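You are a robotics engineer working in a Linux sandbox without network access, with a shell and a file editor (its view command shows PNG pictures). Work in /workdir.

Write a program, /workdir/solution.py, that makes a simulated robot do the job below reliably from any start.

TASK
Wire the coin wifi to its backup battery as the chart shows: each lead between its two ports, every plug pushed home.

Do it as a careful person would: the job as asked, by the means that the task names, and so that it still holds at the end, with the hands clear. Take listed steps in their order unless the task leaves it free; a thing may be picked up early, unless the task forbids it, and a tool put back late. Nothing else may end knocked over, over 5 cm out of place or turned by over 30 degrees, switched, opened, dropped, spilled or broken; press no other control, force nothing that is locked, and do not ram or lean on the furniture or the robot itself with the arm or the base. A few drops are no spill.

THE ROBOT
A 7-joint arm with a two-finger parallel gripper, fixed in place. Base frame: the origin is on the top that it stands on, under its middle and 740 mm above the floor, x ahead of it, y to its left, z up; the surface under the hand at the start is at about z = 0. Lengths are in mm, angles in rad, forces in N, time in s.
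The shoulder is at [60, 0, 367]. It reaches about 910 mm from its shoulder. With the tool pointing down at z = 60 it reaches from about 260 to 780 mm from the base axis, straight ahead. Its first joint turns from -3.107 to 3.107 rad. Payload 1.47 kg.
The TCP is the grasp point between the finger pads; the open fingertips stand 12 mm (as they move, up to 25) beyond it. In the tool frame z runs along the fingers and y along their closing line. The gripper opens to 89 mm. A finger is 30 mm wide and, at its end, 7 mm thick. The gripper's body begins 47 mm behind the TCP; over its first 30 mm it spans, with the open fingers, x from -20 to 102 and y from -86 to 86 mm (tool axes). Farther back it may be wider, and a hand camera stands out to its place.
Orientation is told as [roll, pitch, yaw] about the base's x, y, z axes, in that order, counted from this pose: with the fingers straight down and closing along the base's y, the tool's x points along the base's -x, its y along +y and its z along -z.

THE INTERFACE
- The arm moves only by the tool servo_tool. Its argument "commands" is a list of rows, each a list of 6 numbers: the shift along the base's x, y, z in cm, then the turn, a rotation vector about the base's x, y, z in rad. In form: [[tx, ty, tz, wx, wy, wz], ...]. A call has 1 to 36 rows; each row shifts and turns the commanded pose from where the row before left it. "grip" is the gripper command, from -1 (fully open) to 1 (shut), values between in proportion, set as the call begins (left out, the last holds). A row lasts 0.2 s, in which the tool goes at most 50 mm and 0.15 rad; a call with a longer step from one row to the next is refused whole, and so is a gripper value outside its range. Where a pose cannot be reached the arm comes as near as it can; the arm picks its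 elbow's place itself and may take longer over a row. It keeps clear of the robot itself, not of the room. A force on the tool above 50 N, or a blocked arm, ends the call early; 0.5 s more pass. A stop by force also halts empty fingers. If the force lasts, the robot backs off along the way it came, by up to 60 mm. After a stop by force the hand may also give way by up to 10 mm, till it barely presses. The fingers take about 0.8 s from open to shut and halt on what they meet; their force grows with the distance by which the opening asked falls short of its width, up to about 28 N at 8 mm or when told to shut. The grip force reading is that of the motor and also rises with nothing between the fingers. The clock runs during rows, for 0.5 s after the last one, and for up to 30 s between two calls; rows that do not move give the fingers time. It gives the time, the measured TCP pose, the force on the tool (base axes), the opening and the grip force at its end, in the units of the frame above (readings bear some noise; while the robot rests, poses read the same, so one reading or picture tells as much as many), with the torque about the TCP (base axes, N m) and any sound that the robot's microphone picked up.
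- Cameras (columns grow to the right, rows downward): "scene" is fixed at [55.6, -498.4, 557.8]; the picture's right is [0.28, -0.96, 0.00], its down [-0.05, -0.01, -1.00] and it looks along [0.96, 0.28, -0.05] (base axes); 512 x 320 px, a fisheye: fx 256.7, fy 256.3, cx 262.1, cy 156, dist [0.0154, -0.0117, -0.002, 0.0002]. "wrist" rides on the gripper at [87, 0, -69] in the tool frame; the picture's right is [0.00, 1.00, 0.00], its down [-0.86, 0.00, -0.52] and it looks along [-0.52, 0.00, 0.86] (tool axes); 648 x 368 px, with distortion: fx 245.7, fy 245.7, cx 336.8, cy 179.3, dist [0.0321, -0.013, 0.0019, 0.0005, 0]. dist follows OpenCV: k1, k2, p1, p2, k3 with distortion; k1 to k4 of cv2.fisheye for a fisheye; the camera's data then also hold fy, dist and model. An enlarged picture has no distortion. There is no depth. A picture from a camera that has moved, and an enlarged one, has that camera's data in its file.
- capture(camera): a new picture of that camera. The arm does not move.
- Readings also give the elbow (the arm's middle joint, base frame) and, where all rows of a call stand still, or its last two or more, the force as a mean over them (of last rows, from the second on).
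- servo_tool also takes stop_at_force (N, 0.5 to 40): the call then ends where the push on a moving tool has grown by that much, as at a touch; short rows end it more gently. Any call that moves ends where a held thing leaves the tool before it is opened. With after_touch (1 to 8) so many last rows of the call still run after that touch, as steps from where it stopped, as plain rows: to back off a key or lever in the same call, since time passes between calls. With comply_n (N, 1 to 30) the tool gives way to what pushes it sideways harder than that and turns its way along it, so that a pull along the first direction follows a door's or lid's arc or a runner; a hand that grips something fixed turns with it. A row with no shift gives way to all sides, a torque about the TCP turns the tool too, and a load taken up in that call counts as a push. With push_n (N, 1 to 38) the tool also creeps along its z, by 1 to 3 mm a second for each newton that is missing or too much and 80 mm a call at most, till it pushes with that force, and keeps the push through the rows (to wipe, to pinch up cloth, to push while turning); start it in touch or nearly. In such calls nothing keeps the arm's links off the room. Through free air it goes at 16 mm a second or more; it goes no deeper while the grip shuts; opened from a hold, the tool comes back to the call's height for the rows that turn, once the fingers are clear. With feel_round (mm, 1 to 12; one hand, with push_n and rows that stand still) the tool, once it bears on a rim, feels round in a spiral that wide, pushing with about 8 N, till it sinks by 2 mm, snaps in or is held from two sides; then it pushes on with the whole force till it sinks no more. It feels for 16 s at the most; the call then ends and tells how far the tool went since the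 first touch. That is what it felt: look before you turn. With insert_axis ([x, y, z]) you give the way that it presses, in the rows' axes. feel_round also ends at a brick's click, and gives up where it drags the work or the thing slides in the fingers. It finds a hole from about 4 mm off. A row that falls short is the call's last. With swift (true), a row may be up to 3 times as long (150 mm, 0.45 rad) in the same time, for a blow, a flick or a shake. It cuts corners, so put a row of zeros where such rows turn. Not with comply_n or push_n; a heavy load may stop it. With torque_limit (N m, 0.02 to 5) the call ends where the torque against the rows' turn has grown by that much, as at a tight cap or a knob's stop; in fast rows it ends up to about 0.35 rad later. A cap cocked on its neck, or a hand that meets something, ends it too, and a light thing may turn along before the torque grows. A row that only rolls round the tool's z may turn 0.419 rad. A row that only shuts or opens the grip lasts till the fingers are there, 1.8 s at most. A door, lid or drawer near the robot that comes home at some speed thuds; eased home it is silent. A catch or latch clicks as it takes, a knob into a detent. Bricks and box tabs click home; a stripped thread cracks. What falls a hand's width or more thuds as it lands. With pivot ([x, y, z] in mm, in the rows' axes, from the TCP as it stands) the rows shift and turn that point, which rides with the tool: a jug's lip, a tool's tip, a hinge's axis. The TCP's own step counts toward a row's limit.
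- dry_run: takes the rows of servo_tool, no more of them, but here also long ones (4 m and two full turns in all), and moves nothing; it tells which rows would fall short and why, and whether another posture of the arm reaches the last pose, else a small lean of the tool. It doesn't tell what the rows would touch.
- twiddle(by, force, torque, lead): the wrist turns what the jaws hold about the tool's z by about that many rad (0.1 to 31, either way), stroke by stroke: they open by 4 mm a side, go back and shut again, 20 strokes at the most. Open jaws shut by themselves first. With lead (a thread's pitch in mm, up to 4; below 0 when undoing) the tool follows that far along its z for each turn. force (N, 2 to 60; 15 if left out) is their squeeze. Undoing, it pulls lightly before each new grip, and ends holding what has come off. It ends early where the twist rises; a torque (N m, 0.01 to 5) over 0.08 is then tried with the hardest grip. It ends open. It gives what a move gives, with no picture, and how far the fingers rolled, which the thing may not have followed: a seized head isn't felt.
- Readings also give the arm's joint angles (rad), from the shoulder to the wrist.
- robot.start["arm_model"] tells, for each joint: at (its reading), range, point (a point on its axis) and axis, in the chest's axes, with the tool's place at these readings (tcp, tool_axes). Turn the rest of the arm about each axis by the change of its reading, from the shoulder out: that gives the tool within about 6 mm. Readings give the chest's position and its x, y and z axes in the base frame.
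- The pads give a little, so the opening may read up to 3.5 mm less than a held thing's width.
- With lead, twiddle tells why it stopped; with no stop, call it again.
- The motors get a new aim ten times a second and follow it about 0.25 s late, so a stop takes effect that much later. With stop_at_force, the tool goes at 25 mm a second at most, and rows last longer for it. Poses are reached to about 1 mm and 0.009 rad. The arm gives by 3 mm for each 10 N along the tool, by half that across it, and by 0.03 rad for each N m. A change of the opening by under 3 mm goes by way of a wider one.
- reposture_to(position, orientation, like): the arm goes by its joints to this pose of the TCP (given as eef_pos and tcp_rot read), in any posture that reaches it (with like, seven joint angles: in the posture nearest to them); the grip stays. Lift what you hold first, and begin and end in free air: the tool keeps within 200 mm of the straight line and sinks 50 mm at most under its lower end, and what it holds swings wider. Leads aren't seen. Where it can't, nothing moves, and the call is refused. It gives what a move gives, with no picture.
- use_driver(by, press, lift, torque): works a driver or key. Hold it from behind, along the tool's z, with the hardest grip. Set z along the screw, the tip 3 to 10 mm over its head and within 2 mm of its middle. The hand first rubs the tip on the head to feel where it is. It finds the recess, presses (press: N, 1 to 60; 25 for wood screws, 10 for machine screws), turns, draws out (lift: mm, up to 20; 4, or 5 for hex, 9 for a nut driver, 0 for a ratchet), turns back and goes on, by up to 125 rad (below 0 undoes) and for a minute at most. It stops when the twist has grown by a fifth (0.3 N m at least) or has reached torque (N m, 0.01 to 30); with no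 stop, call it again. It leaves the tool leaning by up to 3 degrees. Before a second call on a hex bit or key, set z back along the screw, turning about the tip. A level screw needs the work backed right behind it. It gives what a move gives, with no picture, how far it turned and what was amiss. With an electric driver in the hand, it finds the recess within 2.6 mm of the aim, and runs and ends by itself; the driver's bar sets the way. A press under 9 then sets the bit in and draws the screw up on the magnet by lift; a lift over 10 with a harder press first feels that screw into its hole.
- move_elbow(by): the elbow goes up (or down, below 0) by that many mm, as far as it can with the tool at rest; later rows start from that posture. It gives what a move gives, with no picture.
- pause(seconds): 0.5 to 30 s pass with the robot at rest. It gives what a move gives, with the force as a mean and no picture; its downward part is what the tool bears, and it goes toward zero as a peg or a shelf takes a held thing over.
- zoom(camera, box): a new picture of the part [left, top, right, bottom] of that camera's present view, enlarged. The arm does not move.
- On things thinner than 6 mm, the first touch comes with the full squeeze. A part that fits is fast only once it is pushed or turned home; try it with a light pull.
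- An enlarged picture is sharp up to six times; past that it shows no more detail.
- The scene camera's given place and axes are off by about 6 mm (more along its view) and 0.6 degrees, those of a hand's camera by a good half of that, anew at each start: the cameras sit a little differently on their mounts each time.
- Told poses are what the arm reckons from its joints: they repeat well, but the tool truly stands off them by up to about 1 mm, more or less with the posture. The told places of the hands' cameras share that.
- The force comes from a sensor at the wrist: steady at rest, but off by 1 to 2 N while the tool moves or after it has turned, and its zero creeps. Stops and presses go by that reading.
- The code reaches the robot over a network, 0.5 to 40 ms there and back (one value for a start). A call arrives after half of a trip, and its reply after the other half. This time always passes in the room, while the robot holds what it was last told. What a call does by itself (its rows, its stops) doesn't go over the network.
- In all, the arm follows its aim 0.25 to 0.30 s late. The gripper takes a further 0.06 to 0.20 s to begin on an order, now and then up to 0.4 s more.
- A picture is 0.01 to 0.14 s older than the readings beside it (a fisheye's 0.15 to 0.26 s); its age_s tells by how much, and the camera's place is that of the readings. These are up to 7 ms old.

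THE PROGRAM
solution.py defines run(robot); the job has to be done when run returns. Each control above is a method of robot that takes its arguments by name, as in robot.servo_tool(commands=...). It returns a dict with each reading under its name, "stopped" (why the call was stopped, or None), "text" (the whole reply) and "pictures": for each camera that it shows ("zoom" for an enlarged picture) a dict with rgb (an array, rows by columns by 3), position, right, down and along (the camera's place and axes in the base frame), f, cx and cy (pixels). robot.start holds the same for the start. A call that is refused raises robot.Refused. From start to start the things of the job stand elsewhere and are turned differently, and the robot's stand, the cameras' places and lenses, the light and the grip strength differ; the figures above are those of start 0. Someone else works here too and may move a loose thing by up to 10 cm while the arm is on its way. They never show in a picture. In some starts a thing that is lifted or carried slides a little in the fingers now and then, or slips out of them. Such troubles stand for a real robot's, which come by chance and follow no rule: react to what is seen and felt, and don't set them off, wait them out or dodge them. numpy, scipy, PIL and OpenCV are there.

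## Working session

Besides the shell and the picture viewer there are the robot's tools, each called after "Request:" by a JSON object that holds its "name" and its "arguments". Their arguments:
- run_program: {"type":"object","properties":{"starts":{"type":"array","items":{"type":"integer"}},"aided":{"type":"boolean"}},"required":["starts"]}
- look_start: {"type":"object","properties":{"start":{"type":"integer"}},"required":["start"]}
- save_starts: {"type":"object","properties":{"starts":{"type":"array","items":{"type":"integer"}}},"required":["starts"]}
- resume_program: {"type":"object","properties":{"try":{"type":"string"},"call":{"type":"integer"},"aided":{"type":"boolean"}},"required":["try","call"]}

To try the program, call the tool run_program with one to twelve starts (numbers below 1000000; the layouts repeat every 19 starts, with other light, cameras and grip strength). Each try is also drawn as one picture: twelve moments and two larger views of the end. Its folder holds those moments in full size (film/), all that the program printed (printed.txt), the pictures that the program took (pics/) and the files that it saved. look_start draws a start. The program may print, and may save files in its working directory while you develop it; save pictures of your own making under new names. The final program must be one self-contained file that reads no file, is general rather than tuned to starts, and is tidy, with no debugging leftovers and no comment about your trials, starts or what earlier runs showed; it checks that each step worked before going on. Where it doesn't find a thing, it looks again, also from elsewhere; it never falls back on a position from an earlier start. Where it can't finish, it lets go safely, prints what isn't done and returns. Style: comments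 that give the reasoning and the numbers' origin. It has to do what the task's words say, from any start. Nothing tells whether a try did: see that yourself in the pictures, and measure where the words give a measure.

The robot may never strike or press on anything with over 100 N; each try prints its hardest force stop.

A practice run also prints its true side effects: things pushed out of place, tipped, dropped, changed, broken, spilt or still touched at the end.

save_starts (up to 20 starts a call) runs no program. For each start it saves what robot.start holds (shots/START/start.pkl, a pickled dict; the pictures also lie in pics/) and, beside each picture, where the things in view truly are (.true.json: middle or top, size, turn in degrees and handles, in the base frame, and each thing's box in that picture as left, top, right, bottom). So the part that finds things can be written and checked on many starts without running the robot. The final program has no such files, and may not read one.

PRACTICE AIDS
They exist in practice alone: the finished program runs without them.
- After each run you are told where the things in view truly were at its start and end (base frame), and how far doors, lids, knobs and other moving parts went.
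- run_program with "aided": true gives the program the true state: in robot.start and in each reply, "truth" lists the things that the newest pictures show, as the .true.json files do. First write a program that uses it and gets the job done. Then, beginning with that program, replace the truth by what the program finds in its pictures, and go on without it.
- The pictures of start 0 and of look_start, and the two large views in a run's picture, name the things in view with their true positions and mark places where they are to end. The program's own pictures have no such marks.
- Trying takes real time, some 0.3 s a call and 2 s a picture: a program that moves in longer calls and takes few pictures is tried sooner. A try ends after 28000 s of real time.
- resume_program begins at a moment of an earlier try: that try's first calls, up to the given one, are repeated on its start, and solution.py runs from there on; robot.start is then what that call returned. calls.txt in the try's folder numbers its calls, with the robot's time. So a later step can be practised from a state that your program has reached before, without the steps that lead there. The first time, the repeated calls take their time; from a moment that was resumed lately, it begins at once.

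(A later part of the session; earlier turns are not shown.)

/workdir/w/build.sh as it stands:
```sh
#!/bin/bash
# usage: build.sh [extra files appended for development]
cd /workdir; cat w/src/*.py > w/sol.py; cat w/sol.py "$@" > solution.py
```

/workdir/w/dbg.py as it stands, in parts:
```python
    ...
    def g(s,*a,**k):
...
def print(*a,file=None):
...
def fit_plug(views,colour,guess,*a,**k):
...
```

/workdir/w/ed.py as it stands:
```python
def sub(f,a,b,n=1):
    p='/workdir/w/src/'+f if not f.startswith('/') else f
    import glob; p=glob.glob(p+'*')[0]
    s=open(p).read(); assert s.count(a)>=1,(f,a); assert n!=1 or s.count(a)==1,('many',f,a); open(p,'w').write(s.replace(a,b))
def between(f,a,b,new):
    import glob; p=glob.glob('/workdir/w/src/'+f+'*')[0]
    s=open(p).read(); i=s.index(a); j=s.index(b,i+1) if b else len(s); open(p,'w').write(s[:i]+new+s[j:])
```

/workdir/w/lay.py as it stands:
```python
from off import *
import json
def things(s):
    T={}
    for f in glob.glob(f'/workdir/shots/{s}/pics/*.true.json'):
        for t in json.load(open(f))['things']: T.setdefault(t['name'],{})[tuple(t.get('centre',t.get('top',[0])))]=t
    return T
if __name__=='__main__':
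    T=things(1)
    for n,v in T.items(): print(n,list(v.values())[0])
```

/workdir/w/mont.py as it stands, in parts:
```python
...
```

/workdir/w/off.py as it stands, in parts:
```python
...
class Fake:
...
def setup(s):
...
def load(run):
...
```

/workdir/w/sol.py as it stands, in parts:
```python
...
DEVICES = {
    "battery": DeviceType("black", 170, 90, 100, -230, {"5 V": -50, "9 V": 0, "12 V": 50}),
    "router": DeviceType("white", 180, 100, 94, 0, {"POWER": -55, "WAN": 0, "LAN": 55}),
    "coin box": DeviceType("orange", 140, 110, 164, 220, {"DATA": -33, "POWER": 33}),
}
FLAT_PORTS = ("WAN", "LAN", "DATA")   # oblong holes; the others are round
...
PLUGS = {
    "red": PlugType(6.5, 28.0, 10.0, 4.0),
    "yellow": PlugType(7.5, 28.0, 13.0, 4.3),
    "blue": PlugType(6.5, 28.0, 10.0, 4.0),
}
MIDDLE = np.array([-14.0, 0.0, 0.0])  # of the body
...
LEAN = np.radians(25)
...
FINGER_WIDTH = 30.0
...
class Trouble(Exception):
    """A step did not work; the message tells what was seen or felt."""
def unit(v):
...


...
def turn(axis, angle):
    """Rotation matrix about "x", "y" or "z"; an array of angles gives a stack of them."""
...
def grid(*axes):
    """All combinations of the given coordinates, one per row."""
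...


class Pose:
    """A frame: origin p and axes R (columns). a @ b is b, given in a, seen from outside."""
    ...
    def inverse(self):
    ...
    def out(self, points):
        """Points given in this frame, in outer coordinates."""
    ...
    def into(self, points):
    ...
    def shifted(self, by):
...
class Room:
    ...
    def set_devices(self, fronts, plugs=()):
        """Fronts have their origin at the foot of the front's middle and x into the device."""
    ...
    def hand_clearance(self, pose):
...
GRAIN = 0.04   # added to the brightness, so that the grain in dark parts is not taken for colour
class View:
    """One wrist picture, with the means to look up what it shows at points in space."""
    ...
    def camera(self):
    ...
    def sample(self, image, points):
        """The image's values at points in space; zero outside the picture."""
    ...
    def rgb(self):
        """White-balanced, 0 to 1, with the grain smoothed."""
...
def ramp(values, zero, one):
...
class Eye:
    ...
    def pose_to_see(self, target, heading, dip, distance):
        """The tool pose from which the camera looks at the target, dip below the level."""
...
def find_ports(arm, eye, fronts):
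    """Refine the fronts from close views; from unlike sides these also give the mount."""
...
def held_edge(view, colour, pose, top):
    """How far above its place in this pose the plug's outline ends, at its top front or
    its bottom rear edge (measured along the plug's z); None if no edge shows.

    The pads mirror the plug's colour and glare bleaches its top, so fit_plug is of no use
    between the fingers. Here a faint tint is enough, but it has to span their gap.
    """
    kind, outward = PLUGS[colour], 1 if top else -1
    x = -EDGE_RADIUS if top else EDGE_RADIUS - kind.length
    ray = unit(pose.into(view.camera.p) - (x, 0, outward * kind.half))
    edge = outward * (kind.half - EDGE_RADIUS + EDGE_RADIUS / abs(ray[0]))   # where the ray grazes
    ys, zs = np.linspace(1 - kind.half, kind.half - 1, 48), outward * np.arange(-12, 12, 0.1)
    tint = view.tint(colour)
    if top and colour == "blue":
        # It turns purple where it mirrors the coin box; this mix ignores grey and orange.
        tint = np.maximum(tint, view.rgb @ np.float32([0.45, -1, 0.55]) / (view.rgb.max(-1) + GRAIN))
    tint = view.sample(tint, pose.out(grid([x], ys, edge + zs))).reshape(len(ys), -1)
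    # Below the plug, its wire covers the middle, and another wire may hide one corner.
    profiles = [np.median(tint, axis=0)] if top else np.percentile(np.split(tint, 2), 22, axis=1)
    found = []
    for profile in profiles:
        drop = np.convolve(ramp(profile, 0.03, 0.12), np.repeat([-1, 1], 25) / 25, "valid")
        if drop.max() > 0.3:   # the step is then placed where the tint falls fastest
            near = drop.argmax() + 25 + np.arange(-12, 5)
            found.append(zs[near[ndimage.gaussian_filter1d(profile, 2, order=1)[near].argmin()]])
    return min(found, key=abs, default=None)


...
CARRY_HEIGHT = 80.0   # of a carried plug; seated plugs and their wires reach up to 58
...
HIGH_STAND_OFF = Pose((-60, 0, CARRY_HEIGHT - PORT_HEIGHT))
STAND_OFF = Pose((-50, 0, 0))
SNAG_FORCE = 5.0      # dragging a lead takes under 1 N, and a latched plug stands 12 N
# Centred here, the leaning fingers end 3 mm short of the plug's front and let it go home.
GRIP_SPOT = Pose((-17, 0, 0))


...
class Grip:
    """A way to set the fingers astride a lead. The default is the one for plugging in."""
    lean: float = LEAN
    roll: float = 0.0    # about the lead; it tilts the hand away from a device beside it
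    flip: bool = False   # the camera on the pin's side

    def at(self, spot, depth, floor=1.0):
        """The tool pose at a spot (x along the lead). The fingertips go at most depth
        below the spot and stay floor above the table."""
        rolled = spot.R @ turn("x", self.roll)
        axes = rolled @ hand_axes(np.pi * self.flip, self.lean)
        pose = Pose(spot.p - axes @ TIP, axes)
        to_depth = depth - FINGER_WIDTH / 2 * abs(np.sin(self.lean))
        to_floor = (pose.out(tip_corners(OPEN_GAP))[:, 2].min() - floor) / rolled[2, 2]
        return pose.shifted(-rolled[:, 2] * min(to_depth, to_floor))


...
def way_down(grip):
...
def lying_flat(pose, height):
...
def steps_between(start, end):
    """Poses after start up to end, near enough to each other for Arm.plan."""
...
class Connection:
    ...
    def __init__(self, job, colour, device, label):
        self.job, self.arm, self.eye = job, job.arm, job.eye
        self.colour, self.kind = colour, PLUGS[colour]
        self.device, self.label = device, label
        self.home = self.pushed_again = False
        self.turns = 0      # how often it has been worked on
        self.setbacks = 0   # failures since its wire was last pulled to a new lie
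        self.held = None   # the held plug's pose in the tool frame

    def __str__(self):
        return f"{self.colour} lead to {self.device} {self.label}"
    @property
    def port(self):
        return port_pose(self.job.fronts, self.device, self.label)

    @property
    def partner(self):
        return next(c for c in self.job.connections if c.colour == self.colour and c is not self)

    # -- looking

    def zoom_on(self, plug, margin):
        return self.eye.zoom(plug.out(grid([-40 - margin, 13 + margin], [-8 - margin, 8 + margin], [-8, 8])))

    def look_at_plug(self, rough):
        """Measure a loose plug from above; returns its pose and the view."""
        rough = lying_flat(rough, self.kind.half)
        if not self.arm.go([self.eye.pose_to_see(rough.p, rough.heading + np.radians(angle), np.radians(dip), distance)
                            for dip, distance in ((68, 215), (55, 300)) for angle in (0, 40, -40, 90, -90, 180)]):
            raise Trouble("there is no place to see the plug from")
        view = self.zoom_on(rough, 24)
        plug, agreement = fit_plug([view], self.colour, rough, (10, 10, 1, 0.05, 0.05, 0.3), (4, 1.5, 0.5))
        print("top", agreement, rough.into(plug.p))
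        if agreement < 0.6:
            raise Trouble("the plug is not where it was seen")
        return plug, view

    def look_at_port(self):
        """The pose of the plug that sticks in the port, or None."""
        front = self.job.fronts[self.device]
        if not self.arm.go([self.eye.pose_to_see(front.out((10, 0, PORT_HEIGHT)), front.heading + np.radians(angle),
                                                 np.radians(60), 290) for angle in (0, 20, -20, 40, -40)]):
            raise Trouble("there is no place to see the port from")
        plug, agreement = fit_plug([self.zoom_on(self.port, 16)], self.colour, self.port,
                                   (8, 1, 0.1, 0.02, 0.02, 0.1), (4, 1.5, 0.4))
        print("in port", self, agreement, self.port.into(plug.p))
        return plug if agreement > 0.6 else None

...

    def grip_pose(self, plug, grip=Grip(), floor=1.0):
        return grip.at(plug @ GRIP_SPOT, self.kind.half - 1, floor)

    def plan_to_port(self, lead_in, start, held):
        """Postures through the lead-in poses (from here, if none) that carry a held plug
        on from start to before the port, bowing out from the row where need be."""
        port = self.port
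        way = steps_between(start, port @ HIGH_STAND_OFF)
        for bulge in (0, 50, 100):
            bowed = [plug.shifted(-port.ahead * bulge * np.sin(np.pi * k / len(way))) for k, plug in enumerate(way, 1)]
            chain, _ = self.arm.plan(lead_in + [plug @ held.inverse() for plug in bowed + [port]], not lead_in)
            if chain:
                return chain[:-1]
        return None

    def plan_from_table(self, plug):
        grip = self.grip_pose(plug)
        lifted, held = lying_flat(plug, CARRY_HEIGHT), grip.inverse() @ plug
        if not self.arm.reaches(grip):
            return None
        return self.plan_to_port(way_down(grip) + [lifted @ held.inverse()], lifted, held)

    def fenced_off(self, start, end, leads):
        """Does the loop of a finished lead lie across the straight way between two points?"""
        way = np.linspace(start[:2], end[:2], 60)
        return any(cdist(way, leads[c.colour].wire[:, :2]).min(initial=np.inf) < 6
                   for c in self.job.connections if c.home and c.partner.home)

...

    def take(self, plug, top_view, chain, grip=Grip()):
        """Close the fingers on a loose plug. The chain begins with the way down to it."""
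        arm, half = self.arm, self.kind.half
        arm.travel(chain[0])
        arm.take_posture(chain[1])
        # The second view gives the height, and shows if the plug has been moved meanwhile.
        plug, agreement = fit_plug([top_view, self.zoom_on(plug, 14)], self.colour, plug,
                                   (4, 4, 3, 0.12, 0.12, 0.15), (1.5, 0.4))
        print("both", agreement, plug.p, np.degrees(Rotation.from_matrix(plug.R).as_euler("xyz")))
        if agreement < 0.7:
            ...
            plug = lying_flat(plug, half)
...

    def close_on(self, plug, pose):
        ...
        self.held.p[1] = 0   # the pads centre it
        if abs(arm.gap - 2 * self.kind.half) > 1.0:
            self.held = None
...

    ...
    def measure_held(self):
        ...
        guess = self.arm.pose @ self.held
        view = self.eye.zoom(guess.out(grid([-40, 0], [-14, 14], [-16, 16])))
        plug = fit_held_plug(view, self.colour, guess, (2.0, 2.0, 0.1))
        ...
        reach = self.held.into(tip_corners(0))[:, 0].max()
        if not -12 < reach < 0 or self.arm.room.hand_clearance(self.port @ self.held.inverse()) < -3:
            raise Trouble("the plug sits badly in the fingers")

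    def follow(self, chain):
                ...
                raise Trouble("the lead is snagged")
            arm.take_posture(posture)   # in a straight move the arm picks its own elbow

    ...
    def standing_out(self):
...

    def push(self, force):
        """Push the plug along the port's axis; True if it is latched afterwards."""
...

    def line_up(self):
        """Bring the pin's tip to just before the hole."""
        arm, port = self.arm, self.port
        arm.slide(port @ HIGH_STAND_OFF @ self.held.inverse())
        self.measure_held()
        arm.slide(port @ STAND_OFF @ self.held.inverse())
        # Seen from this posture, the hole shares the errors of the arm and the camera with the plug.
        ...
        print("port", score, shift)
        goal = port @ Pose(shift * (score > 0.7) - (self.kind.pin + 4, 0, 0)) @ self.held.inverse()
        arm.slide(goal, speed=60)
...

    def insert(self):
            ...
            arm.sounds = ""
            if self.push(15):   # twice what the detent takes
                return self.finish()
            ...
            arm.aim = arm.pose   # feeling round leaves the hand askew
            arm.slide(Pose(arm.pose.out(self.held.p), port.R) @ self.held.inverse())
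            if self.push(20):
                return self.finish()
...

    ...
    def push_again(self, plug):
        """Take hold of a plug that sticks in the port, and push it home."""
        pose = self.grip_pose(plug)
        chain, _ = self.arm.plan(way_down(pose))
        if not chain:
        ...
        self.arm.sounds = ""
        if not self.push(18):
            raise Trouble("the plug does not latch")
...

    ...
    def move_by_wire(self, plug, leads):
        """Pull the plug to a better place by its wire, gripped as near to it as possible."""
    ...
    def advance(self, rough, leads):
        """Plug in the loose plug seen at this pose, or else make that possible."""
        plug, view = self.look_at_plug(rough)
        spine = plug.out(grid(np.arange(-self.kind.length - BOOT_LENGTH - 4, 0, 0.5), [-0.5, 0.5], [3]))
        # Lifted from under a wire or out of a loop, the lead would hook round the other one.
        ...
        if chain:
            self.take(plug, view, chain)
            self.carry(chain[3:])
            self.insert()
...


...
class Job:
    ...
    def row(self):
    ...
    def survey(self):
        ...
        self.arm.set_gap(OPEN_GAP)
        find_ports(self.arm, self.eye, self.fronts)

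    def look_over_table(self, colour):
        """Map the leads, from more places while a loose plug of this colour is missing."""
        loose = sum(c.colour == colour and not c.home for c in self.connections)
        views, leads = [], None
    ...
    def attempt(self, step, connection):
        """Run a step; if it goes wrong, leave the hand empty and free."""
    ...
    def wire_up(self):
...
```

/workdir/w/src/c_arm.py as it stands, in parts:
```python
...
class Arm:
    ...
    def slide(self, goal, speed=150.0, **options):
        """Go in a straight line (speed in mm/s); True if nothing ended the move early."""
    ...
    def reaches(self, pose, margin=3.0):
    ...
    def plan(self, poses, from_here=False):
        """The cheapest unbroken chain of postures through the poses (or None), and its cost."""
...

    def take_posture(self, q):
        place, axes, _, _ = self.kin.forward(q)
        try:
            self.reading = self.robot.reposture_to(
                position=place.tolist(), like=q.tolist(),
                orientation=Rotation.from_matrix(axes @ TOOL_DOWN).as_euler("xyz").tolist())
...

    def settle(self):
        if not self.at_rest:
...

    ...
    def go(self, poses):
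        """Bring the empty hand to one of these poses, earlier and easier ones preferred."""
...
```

```bash
cd /workdir/w; ls -d /workdir/runs/* | xargs -n1 basename | tr '\n' ' '; cat > t1.py <<'E'
from lay import *
rows={}
for s in range(19):
    c=[d for d in sorted(glob.glob(f'/workdir/runs/*_start{s}')) if glob.glob(d+'/views.pkl')]
    ch=things(s).get('wiring chart'); ch=list(ch.values())[0] if ch else None
    r=None
    if c:
        arm,eye,V,fr=load(c[-1]); r=fr['router']; rows[s]=(r.p,r.R)
    print(s,None if r is None else (r.p,round(np.degrees(r.heading),1)), ch and (ch['centre'],ch['yaw']), r is not None and ch and r.into(ch['centre']),[n for n in things(s) if 'plug' not in n and 'lead' not in n][:4])
pickle.dump(rows,open('rows.pkl','wb'))
E
python3 t1.py
```

```text
002_start1 003_start0 004_start0 005_start0 006_start0 007_start0 007_start1 007_start10 007_start13 007_start14 007_start15 007_start7 007_start9 008_start0 008_start13 008_start2 008_start4 009_start0 009_start13 009_start2 009_start4 010_start0 010_start13 010_start2 010_start4 010_start7 010_start9 011_start1 011_start10 011_start11 011_start15 011_start3 011_start5 011_start6 011_start8 0 (array([487.18,  62.03,   0.  ]), np.float64(45.1)) None None []
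1 (array([549.61, 160.05,   0.  ]), np.float64(-90.0)) ([562.0, -78.0, 175.0], -180.0) [238.04  12.56 175.  ] ['wiring chart']
2 (array([558.66,  -7.13,   0.  ]), np.float64(45.1)) None None []
3 (array([523.72,  27.63,   0.  ]), np.float64(45.0)) ([613.0, 255.0, 175.0], -37.0) [223.97  97.5  175.  ] ['wiring chart']
4 (array([557.6 ,  -7.74,   0.  ]), np.float64(45.1)) ([792.0, 100.0, 175.0], -46.0) [241.7  -90.18 175.  ] ['wiring chart']
5 (array([558.32,  -8.99,   0.  ]), np.float64(45.0)) None None []
6 (array([ 290.47, -399.8 ,    0.  ]), np.float64(-0.1)) None None []
7 (array([ 290.02, -450.2 ,    0.  ]), np.float64(-0.1)) None None []
8 (array([399.99, 389.36,   0.  ]), np.float64(90.1)) ([399.0, 584.0, 175.0], 3.0) [194.64   0.6  175.  ] ['wiring chart']
9 (array([488.56,  62.54,   0.  ]), np.float64(44.9)) None None []
10 (array([522.79, -43.96,   0.  ]), np.float64(44.9)) ([692.0, 84.0, 175.0], -46.0) [210.16 -28.9  175.  ] ['wiring chart']
11 (array([557.97, -77.85,   0.  ]), np.float64(44.9)) None None []
12 None None False []
13 (array([ 523.28, -112.47,    0.  ]), np.float64(45.0)) None None []
14 (array([ 590., -120.,    0.]), np.float64(45.0)) None None []
15 (array([558.24,  -7.62,   0.  ]), np.float64(45.1)) None None []
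16 None ([469.0, -80.0, 175.0], -168.0) False ['wiring chart']
17 None ([712.0, 177.0, 175.0], -53.0) False ['wiring chart']
18 None ([690.0, 209.0, 175.0], -60.0) False ['wiring chart']
```

```bash
cd /workdir/w; cp -r src src_011; cat > e1.py <<'E'
from ed import *
sub('i_','''# Centred here, the leaning fingers end 3 mm short of the plug's front and let it go home.
GRIP_SPOT = Pose((-17, 0, 0))
''','''FRONT_FREE = 3.5      # the fingers end this far short of the plug's front and let it go home
''')
sub('i_','''    """A way to set the fingers astride a lead. The default is the one for plugging in."""
    lean: float = LEAN
''','''    """A way to set the fingers astride a lead."""
    lean: float          # of the fingers toward the pin
''')
sub('i_','''        self.held = None   # the held plug's pose in the tool frame
''','''        self.held = None    # the held plug's pose in the tool frame
        self.grip, self.roll = Grip(LEAN), 0.0   # for plugging in; see choose_approach
''')
sub('i_','''    # -- looking
''','''    def rolled(self, place):
        return place @ Pose(R=turn("x", self.roll))

    def holding_at(self, place):
        """The tool pose that has the held plug at this place, rolled as it is to go in."""
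        return self.rolled(place) @ self.held.inverse()

    # -- looking
''')
between('i_','    def look_at_plug','    def look_at_port','''    def go_over_plug(self, rough):
        return self.arm.go([self.eye.pose_to_see(rough.p, rough.heading + np.radians(angle), np.radians(dip), distance)
                            for dip, distance in ((68, 215), (55, 300)) for angle in (0, 40, -40, 90, -90, 180)])

    def look_at_plug(self, rough):
        """Measure the loose plug below the camera; returns its pose and the view."""
        view = self.zoom_on(rough, 24)
        end_for_end = rough @ Pose(2 * MIDDLE, turn("z", np.pi))
        plug, agreement = max((fit_plug([view], self.colour, guess, (10, 10, 1, 0.05, 0.05, 0.3), (4, 1.5, 0.5))
                               for guess in (rough, end_for_end)), key=lambda fit: fit[1])
        print("top", agreement, rough.into(plug.p))
        if agreement < 0.6:
            raise Trouble("the plug is not where it was seen")
        return plug, view

''')
sub('i_','''self.colour, self.port,
                                   (8, 1, 0.1, 0.02, 0.02, 0.1), (4, 1.5, 0.4))''','''self.colour, self.rolled(self.port),
                                   (8, 0.5, 0.5, 0.1, 0.05, 0.05), (4, 1.5, 0.4))''')
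between('i_','    def grip_pose','    def fenced_off','''    def grip_pose(self, plug, grip, floor=1.0):
        spot = plug @ Pose((-FRONT_FREE - FINGER_WIDTH / 2 * np.cos(grip.lean), 0, 0))
        return grip.at(spot, self.kind.half - 1, floor)

    def choose_approach(self):
        """Settle how the hand stands at the port. Less lean lifts the camera over what is
        behind it, and a round pin lets the hand tilt toward the robot at a far port."""
        rated = []
        for more_lean, roll in np.radians(grid([0, -6, -11, 7], [0] if self.label in FLAT_PORTS else range(-45, 46, 15))):
            self.grip, self.roll = Grip(LEAN + more_lean), roll
            _, cost = self.arm.plan([self.grip_pose(self.rolled(self.port @ place), self.grip)
                                     for place in (HIGH_STAND_OFF, STAND_OFF, Pose())])
            rated.append((cost + 30 * (abs(more_lean) + abs(roll)), self.grip, self.roll))
        _, self.grip, self.roll = min(rated, key=lambda entry: entry[0])
        print("approach", self, np.degrees([self.grip.lean, self.roll]), _)

    def plan_to_port(self, plug):
        """Postures that lead down to a loose plug (three of them) and carry it to before
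        the port, bowing out from the row where need be; None if there are none."""
        pose, port = self.grip_pose(plug, self.grip), self.port
        if not self.arm.reaches(pose):
            return None
        lifted, hand = lying_flat(plug, CARRY_HEIGHT), plug.inverse() @ pose
        way = steps_between(lifted, self.rolled(port @ HIGH_STAND_OFF))
        for bulge in (0, 50, 100):
            bowed = [place.shifted(-port.ahead * bulge * np.sin(np.pi * k / len(way))) for k, place in enumerate(way, 1)]
            chain, _ = self.arm.plan(way_down(pose) + [place @ hand for place in [lifted, *bowed, self.rolled(port)]])
            if chain:
                return chain[:-1]
        return None

''')
sub('i_','plan_from_table','plan_to_port',9)
sub('i_','chain, grip=Grip()):','chain, grip):')
sub('i_','''        if abs(arm.gap - 2 * self.kind.half) > 1.0:''','''        askew = 2 * self.kind.half * abs(plug.R[2, 1])   # tilted pads may hold it by its edges
        if not -1.0 < arm.gap - 2 * self.kind.half < 1.0 + askew:''')
sub('i_','self.arm.room.hand_clearance(self.port @ self.held.inverse())','self.arm.room.hand_clearance(self.holding_at(self.port))')
sub('i_','''            arm.take_posture(posture)   # in a straight move the arm picks its own elbow''','''            arm.reshape(posture)   # in a straight move the arm picks its own elbow''')
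between('i_','    def push(self','    def line_up','''    def push(self):
        """Push the plug along the port's axis; True if it is latched afterwards."""
        arm, ahead = self.arm, self.port.ahead
        # The first push tells whether the pin has found the hole. The second overcomes the
        # detent (7 N) together with the friction of a pin that bears on the hole's side.
        for force in (10, 24):
            # The arm gives by half a millimetre for each newton, so the aim lies well beyond.
            arm.slide(arm.aim.shifted(ahead * (self.standing_out() + 0.5 * force + 6)), speed=6, stop_at_force=force)
            print("push", self.port.into(arm.pose.out(self.held.p)), arm.sounds)
            if self.standing_out() > self.kind.pin - 3:
                return False
        if "snap" in arm.sounds:
            return True
        return self.standing_out() < 3 and not arm.slide(arm.aim.shifted(-9 * ahead), speed=5, stop_at_force=SNAG_FORCE)

''')
sub('i_','arm.slide(port @ HIGH_STAND_OFF @ self.held.inverse())','arm.slide(self.holding_at(port @ HIGH_STAND_OFF))')
sub('i_','arm.slide(port @ STAND_OFF @ self.held.inverse())','arm.slide(self.holding_at(port @ STAND_OFF))')
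sub('i_','goal = port @ Pose(shift * (score > 0.7) - (self.kind.pin + 4, 0, 0)) @ self.held.inverse()','goal = self.holding_at(port @ Pose(shift * (score > 0.7) - (self.kind.pin + 4, 0, 0)))')
sub('i_','if self.push(15):   # twice what the detent takes','if self.push():')
sub('i_','arm.slide(Pose(arm.pose.out(self.held.p), port.R) @ self.held.inverse())','arm.slide(self.holding_at(Pose(arm.pose.out(self.held.p), port.R)))')
sub('i_','self.push(20)','self.push()')
sub('i_','self.push(18)','self.push()')
sub('i_','pose = self.grip_pose(plug)\n        chain','pose = self.grip_pose(plug, self.grip)\n        chain')
sub('i_','''        plug, view = self.look_at_plug(rough)
''','''        rough = lying_flat(rough, self.kind.half)
        if not self.go_over_plug(rough):
            if not self.move_by_wire(rough, leads):
                raise Trouble("the plug and its wire are out of reach")
            return
        plug, view = self.look_at_plug(rough)
''')
sub('i_','self.take(plug, view, chain)\n','self.take(plug, view, chain, self.grip)\n')
sub('i_','''        find_ports(self.arm, self.eye, self.fronts)
''','''        find_ports(self.arm, self.eye, self.fronts)
        for connection in self.connections:
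            self.arm.room.set_devices(self.fronts, [c.port for c in self.connections if c is not connection])
            connection.choose_approach()
''')
sub('c_','''    def take_posture(self, q):
''','''    def take_posture(self, q, like=None):
        """Go by the joints to the tool pose of q, in that posture or the one nearest to `like`."""
''')
sub('c_','like=q.tolist(),','like=(q if like is None else like).tolist(),')
sub('c_','''    def settle(self):''','''    def reshape(self, q):
        """Change to another posture for the present pose, in steps so small that the tool stays near."""
        change = np.abs(q - self.joints).max()
        if change > 0.12:
            for like in np.linspace(self.joints, q, int(change / 0.4) + 2)[1:]:
                self.take_posture(q, like)

    def settle(self):''')
E
python3 e1.py && ./build.sh w/dbg.py; cat > t2.py <<'E'
from off import *
rows=pickle.load(open('rows.pkl','rb'))
rows[16]=(np.array([450,160,0.]),turn('z',-np.pi/2))
def job_for(s,row):
    j=Job(Fake(pickle.load(open(f'/workdir/shots/{s%19}/start.pkl','rb'))))
    j.fronts={n:row@Pose((0,-k.row_offset,0)) for n,k in DEVICES.items()}
    return j
if __name__=='__main__':
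  for s in (0,1,6,7,8,14,16):
    j=job_for(s,Pose(*rows[s])); print('--',s); t=time.time()
    for c in j.connections:
        j.arm.room.set_devices(j.fronts,[o.port for o in j.connections if o is not c]); c.choose_approach()
    print(time.time()-t)
E
python3 t2.py
```

```text
-- 0
approach red lead to battery 12 V [25.  0.] 12.584220375392086
approach red lead to router POWER [25.  0.] 7.199831243327658
approach yellow lead to router LAN [25.  0.] 3.9515062930493396
approach yellow lead to coin box DATA [25.  0.] 2.3921096943193128
approach blue lead to battery 5 V [14.  0.] 18.214114256772607
approach blue lead to coin box POWER [25.  0.] 2.5098124748661474
1.7934215068817139
-- 1
approach red lead to battery 12 V [25. 15.] 14.719947495098147
approach red lead to router POWER [25.  0.] 4.041982773670792
approach yellow lead to router LAN [25.  0.] 2.597449319106268
approach yellow lead to coin box DATA [25.  0.] 2.2340706632073406
approach blue lead to battery 5 V [14. 30.] 31.66757986770968
approach blue lead to coin box POWER [25.  0.] 2.3298246352995298
0.6948082447052002
-- 6
approach red lead to battery 12 V [25.  0.] 10.006172368150175
approach red lead to router POWER [25.  0.] 3.2360966176844297
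approach yellow lead to router LAN [25.  0.] 2.165495088159079
approach yellow lead to coin box DATA [25.  0.] 2.846723932593676
approach blue lead to battery 5 V [14. 15.] 24.01310757653807
approach blue lead to coin box POWER [25.  0.] 4.230781640183215
1.2508604526519775
-- 7
approach red lead to battery 12 V [25.  0.] 7.281410628818444
approach red lead to router POWER [25.  0.] 2.5213589368513016
approach yellow lead to router LAN [25.  0.] 2.1731330398169297
approach yellow lead to coin box DATA [25.  0.] 3.7952521605849547
approach blue lead to battery 5 V [25. 15.] 14.853436321978004
approach blue lead to coin box POWER [25.  0.] 6.914628117171418
1.4359877109527588
-- 8
approach red lead to battery 12 V [25.  0.] 6.118378689153413
approach red lead to router POWER [25.  0.] 4.710966871686141
approach yellow lead to router LAN [25.  0.] 2.6166151348797024
approach yellow lead to coin box DATA [25.  0.] 2.8241863230824773
approach blue lead to battery 5 V [14.  0.] 12.582061920956852
approach blue lead to coin box POWER [25.  0.] 3.8352092980378374
1.449143409729004
-- 14
approach red lead to battery 12 V [25.  0.] 5.647384453654019
approach red lead to router POWER [25.  0.] 2.522834460910902
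approach yellow lead to router LAN [25.  0.] 2.3265161370084457
approach yellow lead to coin box DATA [25.  0.] 4.3859529210001
approach blue lead to battery 5 V [25.  0.] 10.414384606943797
approach blue lead to coin box POWER [ 25. -15.] 13.040211036420661
1.6710238456726074
-- 16
approach red lead to battery 12 V [25.  0.] 4.485312158835004
approach red lead to router POWER [25.  0.] 2.319520497433052
approach yellow lead to router LAN [25.  0.] 1.8726014354233054
approach yellow lead to coin box DATA [25.  0.] 2.0287018620739965
approach blue lead to battery 5 V [25. 15.] 14.544951659422676
approach blue lead to coin box POWER [ 25. -15.] 9.805084703183898
0.7875666618347168
```

```bash
cd /workdir/w; cat show.py; grep -E "VIEW|^held|^==|badly" /workdir/runs/011_start15/moves.txt | sed -n 10,40p
```

```text
from off import *
run=sys.argv[1]; arm,eye,V,fronts=load('/workdir/runs/'+run)
if len(sys.argv)>2: V=eval('V['+sys.argv[2]+']') if ':' in sys.argv[2] else [V[int(i)] for i in sys.argv[2].split(',')]
cols=int(sys.argv[3]) if len(sys.argv)>3 else 3
w=min(648,1400//cols)
mont([v.raw[::-1,::-1] for v in V],'/workdir/w/m.jpg',cols,(w,w*368//648),[v.tag for v in V])
VIEW 9 find_ports<survey
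VIEW 10 find_ports<survey
VIEW 11 find_ports<survey
VIEW 12 look_over_table<work_on
VIEW 13 look_over_table<work_on
== red lead to battery 12 V 2
VIEW 14 zoom_on<look_at_plug
VIEW 15 zoom_on<take
VIEW 16 measure_held<line_up
held [-0.97 -0.   -7.55] 17.52
VIEW 17 line_up<insert
VIEW 18 measure_held<line_up
held [-1.8   0.   10.62] -25.27
VIEW 19 line_up<insert
VIEW 20 look_over_table<work_on
VIEW 21 look_over_table<work_on
== red lead to router POWER 1
VIEW 22 zoom_on<look_at_plug
VIEW 23 zoom_on<take
VIEW 24 measure_held<line_up
held [-0.76 -0.   -7.08] 17.96
VIEW 25 line_up<insert
VIEW 26 measure_held<line_up
held [-1.93 -0.   11.64] -26.74
VIEW 27 line_up<insert
VIEW 28 look_over_table<work_on
VIEW 29 look_over_table<work_on
== yellow lead to router LAN 2
VIEW 30 zoom_on<look_at_plug
VIEW 31 pull_wire<move_by_wire
VIEW 32 look_over_table<work_on
```

```bash
cd /workdir/w; python3 show.py 011_start15 16,18,24,26 2
```

```text
(no output)
```

View /workdir/w/m.jpg

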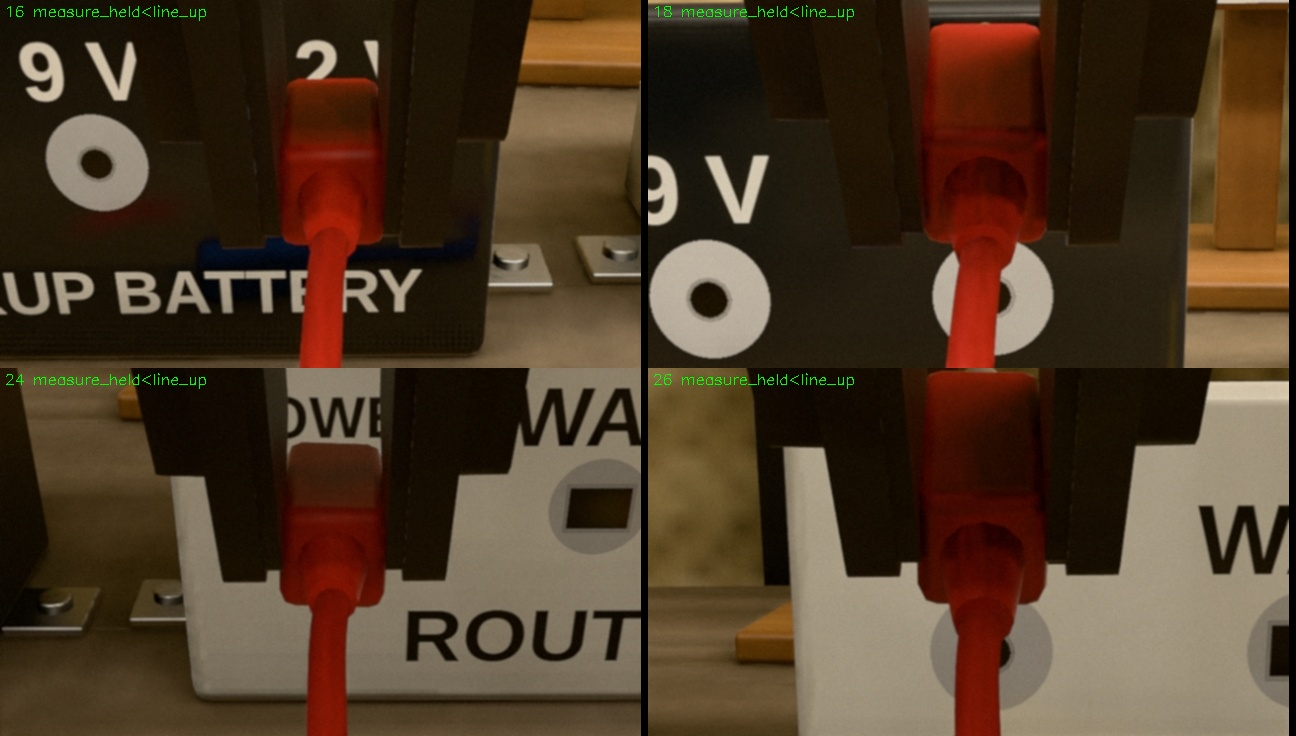

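```bash
cd /workdir/w; cat > held.py <<'E'
from off import *
import os,re
def held_views(pat):
    out=[]
    for d in sorted(glob.glob('/workdir/runs/'+pat)):
        c=d+'/held.pkl'
        if not os.path.exists(c):
            arm,eye,V,fr=load(d); col=None; L=[]; first=True
            for l in open(d+'/moves.txt'):
                if l.startswith('=='): col=l.split()[1]; dev=l.split()[4]; first=True
                m=re.match(r'VIEW (\d+) measure_held',l)
                if m: L.append((V[int(m[1])].e,col,dev,first)); first=False
            pickle.dump(L,open(c,'wb'))
        arm,eye=setup(int(d.split('start')[-1].split('_')[0]))
        for e,col,dev,first in pickle.load(open(c,'rb')):
            eye.mount_error=Pose(*e['err']); eye.gains=e['gains']
            v=View(eye,e['pic'],Pose(*e['tool']),e['gap']); v.name=d.split('/')[-1].replace('_start',':')+':'+e['tag'].split()[0]
            k=PLUGS[col]; plug=Pose((400,0,k.half)); g=Grip(LEAN).at(plug@Pose((-17,0,0)),k.half-1)
            out.append((v,col,dev,first,v.tool@Pose(*e['held']) if 'held' in e else v.tool@g.inverse()@plug))
    return out
if __name__=='__main__':
    H=[h for h in held_views('01[01]*') if h[3]]; print(len(H))
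    rowsim=[]
    for col in PLUGS:
      for dv in sorted({h[2] for h in H if h[1]==col}):
        ims=[]
        for v,c,dev,first,pose in H:
            if c!=col or dev!=dv: continue
            k=PLUGS[c]; zs=np.arange(18,-26,-0.25); ys=np.arange(11,-11,-0.25)
            P=pose.out(grid([-2],ys,zs).reshape(len(ys),len(zs),3).transpose(1,0,2))
            im=np.dstack([v.sample(v.rgb[...,i],P) for i in range(3)]); ims.append((np.clip(im,0,1)**0.8*255).astype(np.uint8))
        ims=ims[:16]; ims+= [ims[0]*0]*(16-len(ims)); rowsim.append(np.hstack(ims))
    cv2.imwrite('m.jpg',np.vstack(rowsim)[...,::-1],[cv2.IMWRITE_JPEG_QUALITY,92])
E
python3 held.py
```

```text
87
```

View /workdir/w/m.jpg

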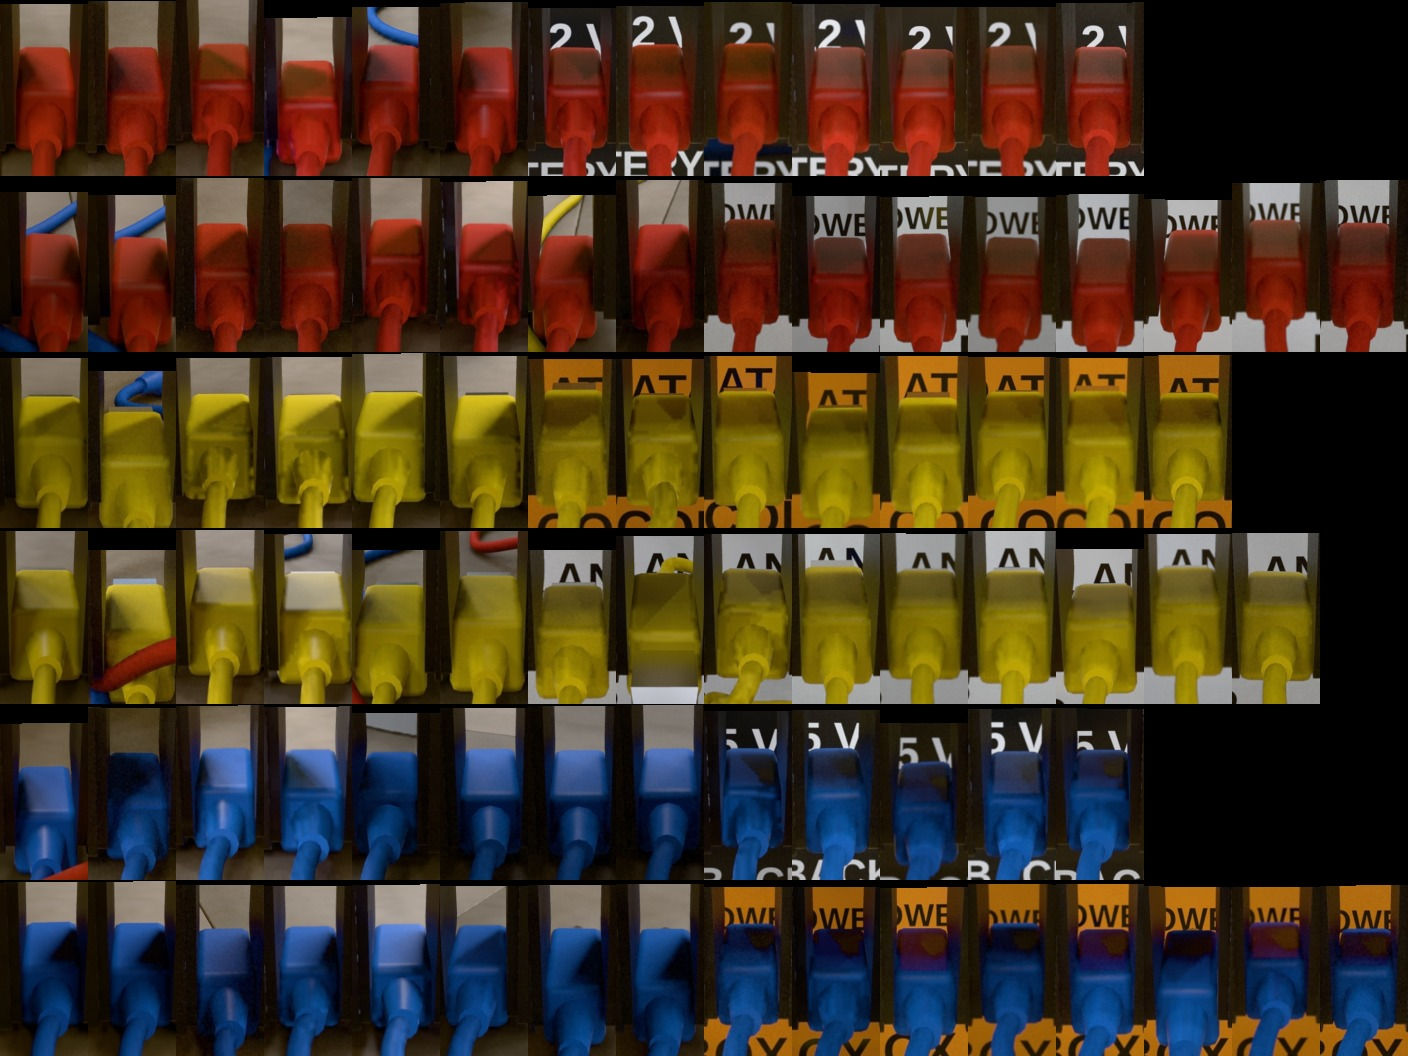

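```bash
cd /workdir/w; cat > t3.py <<'E'
from held import *
H=[h for h in held_views('011*') if h[3]]
keys=sorted({(h[1],h[2]) for h in H}); ims=[]
for key in keys:
    im=np.full((260,660,3),255,np.uint8)
    for y in (0,0.1,0.2): cv2.line(im,(0,int(200-y*300)),(660,int(200-y*300)),(190,190,190))
    cv2.line(im,(330,0),(330,260),(190,190,190)); cv2.putText(im,str(key),(400,20),0,0.5,(0,0,0))
    for n,(v,colour,dev,first,pose) in enumerate(h for h in H if h[1:3]==key):
        kind=PLUGS[colour]; x=-2; ray=unit(pose.into(v.camera.p)-(x,0,kind.half)); edge=kind.half-2+2/abs(ray[0])
        ys,zs=np.linspace(1-kind.half,kind.half-1,48),np.arange(-12,12,0.1)
        tint=v.tint(colour); r,g,b=np.moveaxis(v.rgb,-1,0); m=v.rgb.max(-1)
        if colour=='blue': tint=np.maximum(tint,(0.45*r-g+0.55*b)/(m+GRAIN))
        if colour=='red': tint=(r-g)/(m+0.15)
        t=np.median(v.sample(tint,pose.out(grid([x],ys,edge+zs))).reshape(48,-1),axis=0)
        col=tuple(int(c) for c in np.random.default_rng(n).integers(0,220,3))
        cv2.polylines(im,[np.column_stack([330+zs*27,200-t*300]).astype(np.int32)],False,col,1,cv2.LINE_AA)
    ims.append(im)
cv2.imwrite('m.jpg',np.vstack([np.hstack(ims[i:i+2]) for i in (0,2,4)]))
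E
python3 t3.py
```

```text
(no output)
```

View /workdir/w/m.jpg

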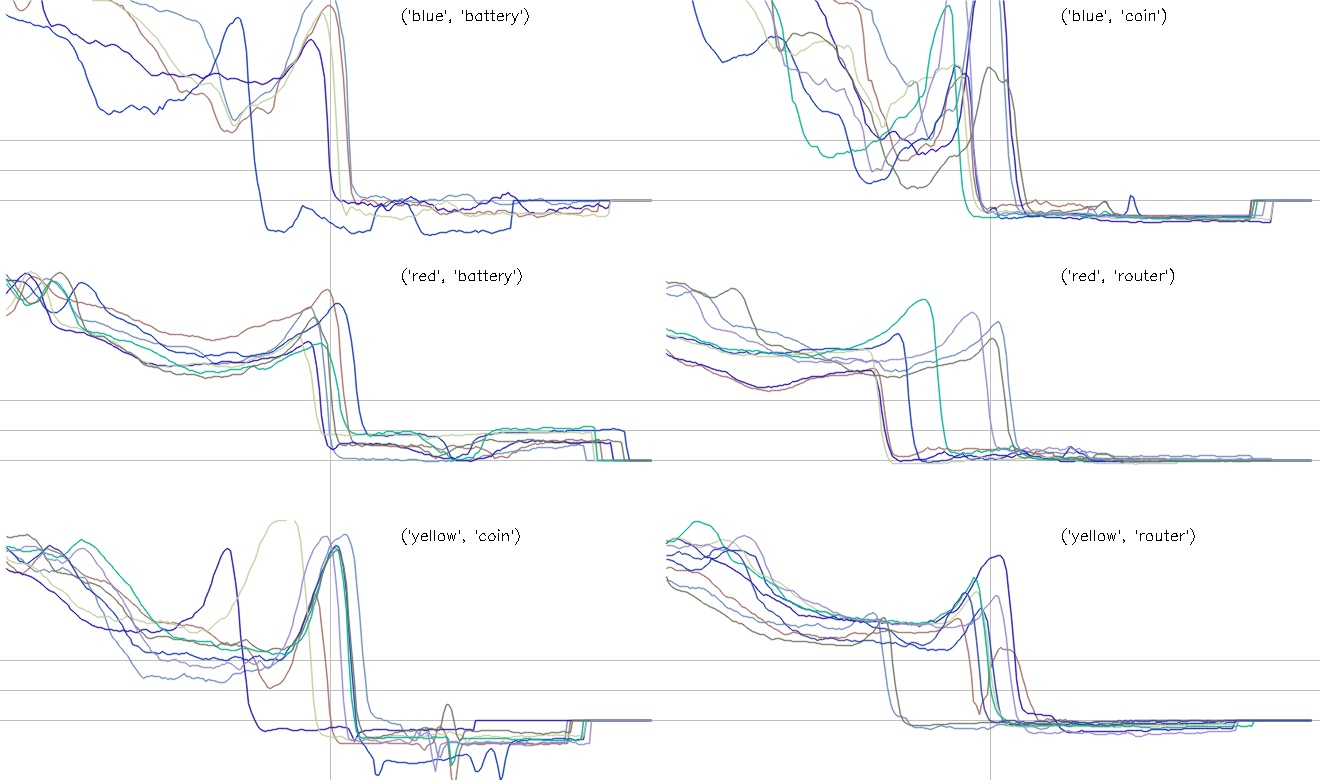

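```bash
cd /workdir/w; cat > t4.py <<'E'
from held import *
R={}
for v,c,dev,first,pose in held_views(sys.argv[2] if len(sys.argv)>2 else '011*'):
    R[v.name]=[held_edge(v,c,pose,t) for t in (True,False)]
pickle.dump(R,open(sys.argv[1],'wb'))
E
python3 t4.py old.pkl; cat > e2.py <<'E'
from ed import *
between('g_','    tint = view.tint(colour)\n    if top','    tint = view.sample','''    tint = view.tint(colour)
    # The glossy top mirrors what stands ahead: red turns brown and blue purple there.
    # Both mixes vanish for grey, and the second one for the orange coin box too.
    if top and colour == "red":
        tint = view.rgb @ np.float32([1, -1, 0]) / (view.rgb.max(-1) + 0.15)
    elif top and colour == "blue":
        tint = np.maximum(tint, view.rgb @ np.float32([0.45, -1, 0.55]) / (view.rgb.max(-1) + GRAIN))
''')
between('g_','        drop = np.convolve','    return min(found','''        # At the outline the tint falls by 0.25 or more within a millimetre, and stays low.
        fall = -10 * ndimage.gaussian_filter1d(np.clip(profile, 0, 0.4), 3, order=1)
        fall[:-10] *= ramp(profile[10:], 0.28, 0.13)
        best = fall[10:-10].argmax() + 10
        if fall[best] > 0.1:
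            near = best + np.arange(-5, 4)
            found.append(zs[near[ndimage.gaussian_filter1d(profile, 2, order=1)[near].argmin()]])
''')
sub('i_','[-14, 14], [-16, 16])','[-14, 14], [-18, 20])')
E
python3 e2.py; ./build.sh w/dbg.py; python3 t4.py new.pkl; python3 - <<'E'
import pickle,numpy as np
a,b=[pickle.load(open(f'/workdir/w/{n}.pkl','rb')) for n in('old','new')]
D=[]
for k in a:
    x,y=np.array(a[k],float),np.array(b[k],float)
    if not (abs(x-y)<0.25).all(): print(k,x.round(1),y.round(1))
    else: D.append(y-x)
print(len(D),np.mean(D,0))
E
```

```text
011:10:34 [-0.8  2.6] [-0.8  3. ]
011:15:16 [-6.4  0.1] [0.9 0.1]
011:15:24 [-9.5 -3. ] [-4. -3.]
46 [-0.01086957 -0.00217391]
```

```bash
cd /workdir/w; cat > e3.py <<'E'
from ed import *
between('i_','    def wire_up','def run','''    def wire_up(self):
        """Work through the connections, then inspect them all, till nothing is left to do."""
        while True:
            left = [c for c in self.connections if not c.home and c.turns < 12]
            if left:
                # Four goes at one connection, then it is the others' turn.
                self.attempt(self.work_on, min(left, key=lambda c: c.turns // 4))
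                continue
            done = [c for c in self.connections if c.home]
            for connection in sorted(done, key=lambda c: self.row.into(c.port.p)[1]):
                self.attempt(self.inspect, connection)
            if all(c.home for c in done):
                return


''')
E
python3 e3.py; ./build.sh w/dbg.py; python3 -c "import sol"
```

```text
(no output)
```

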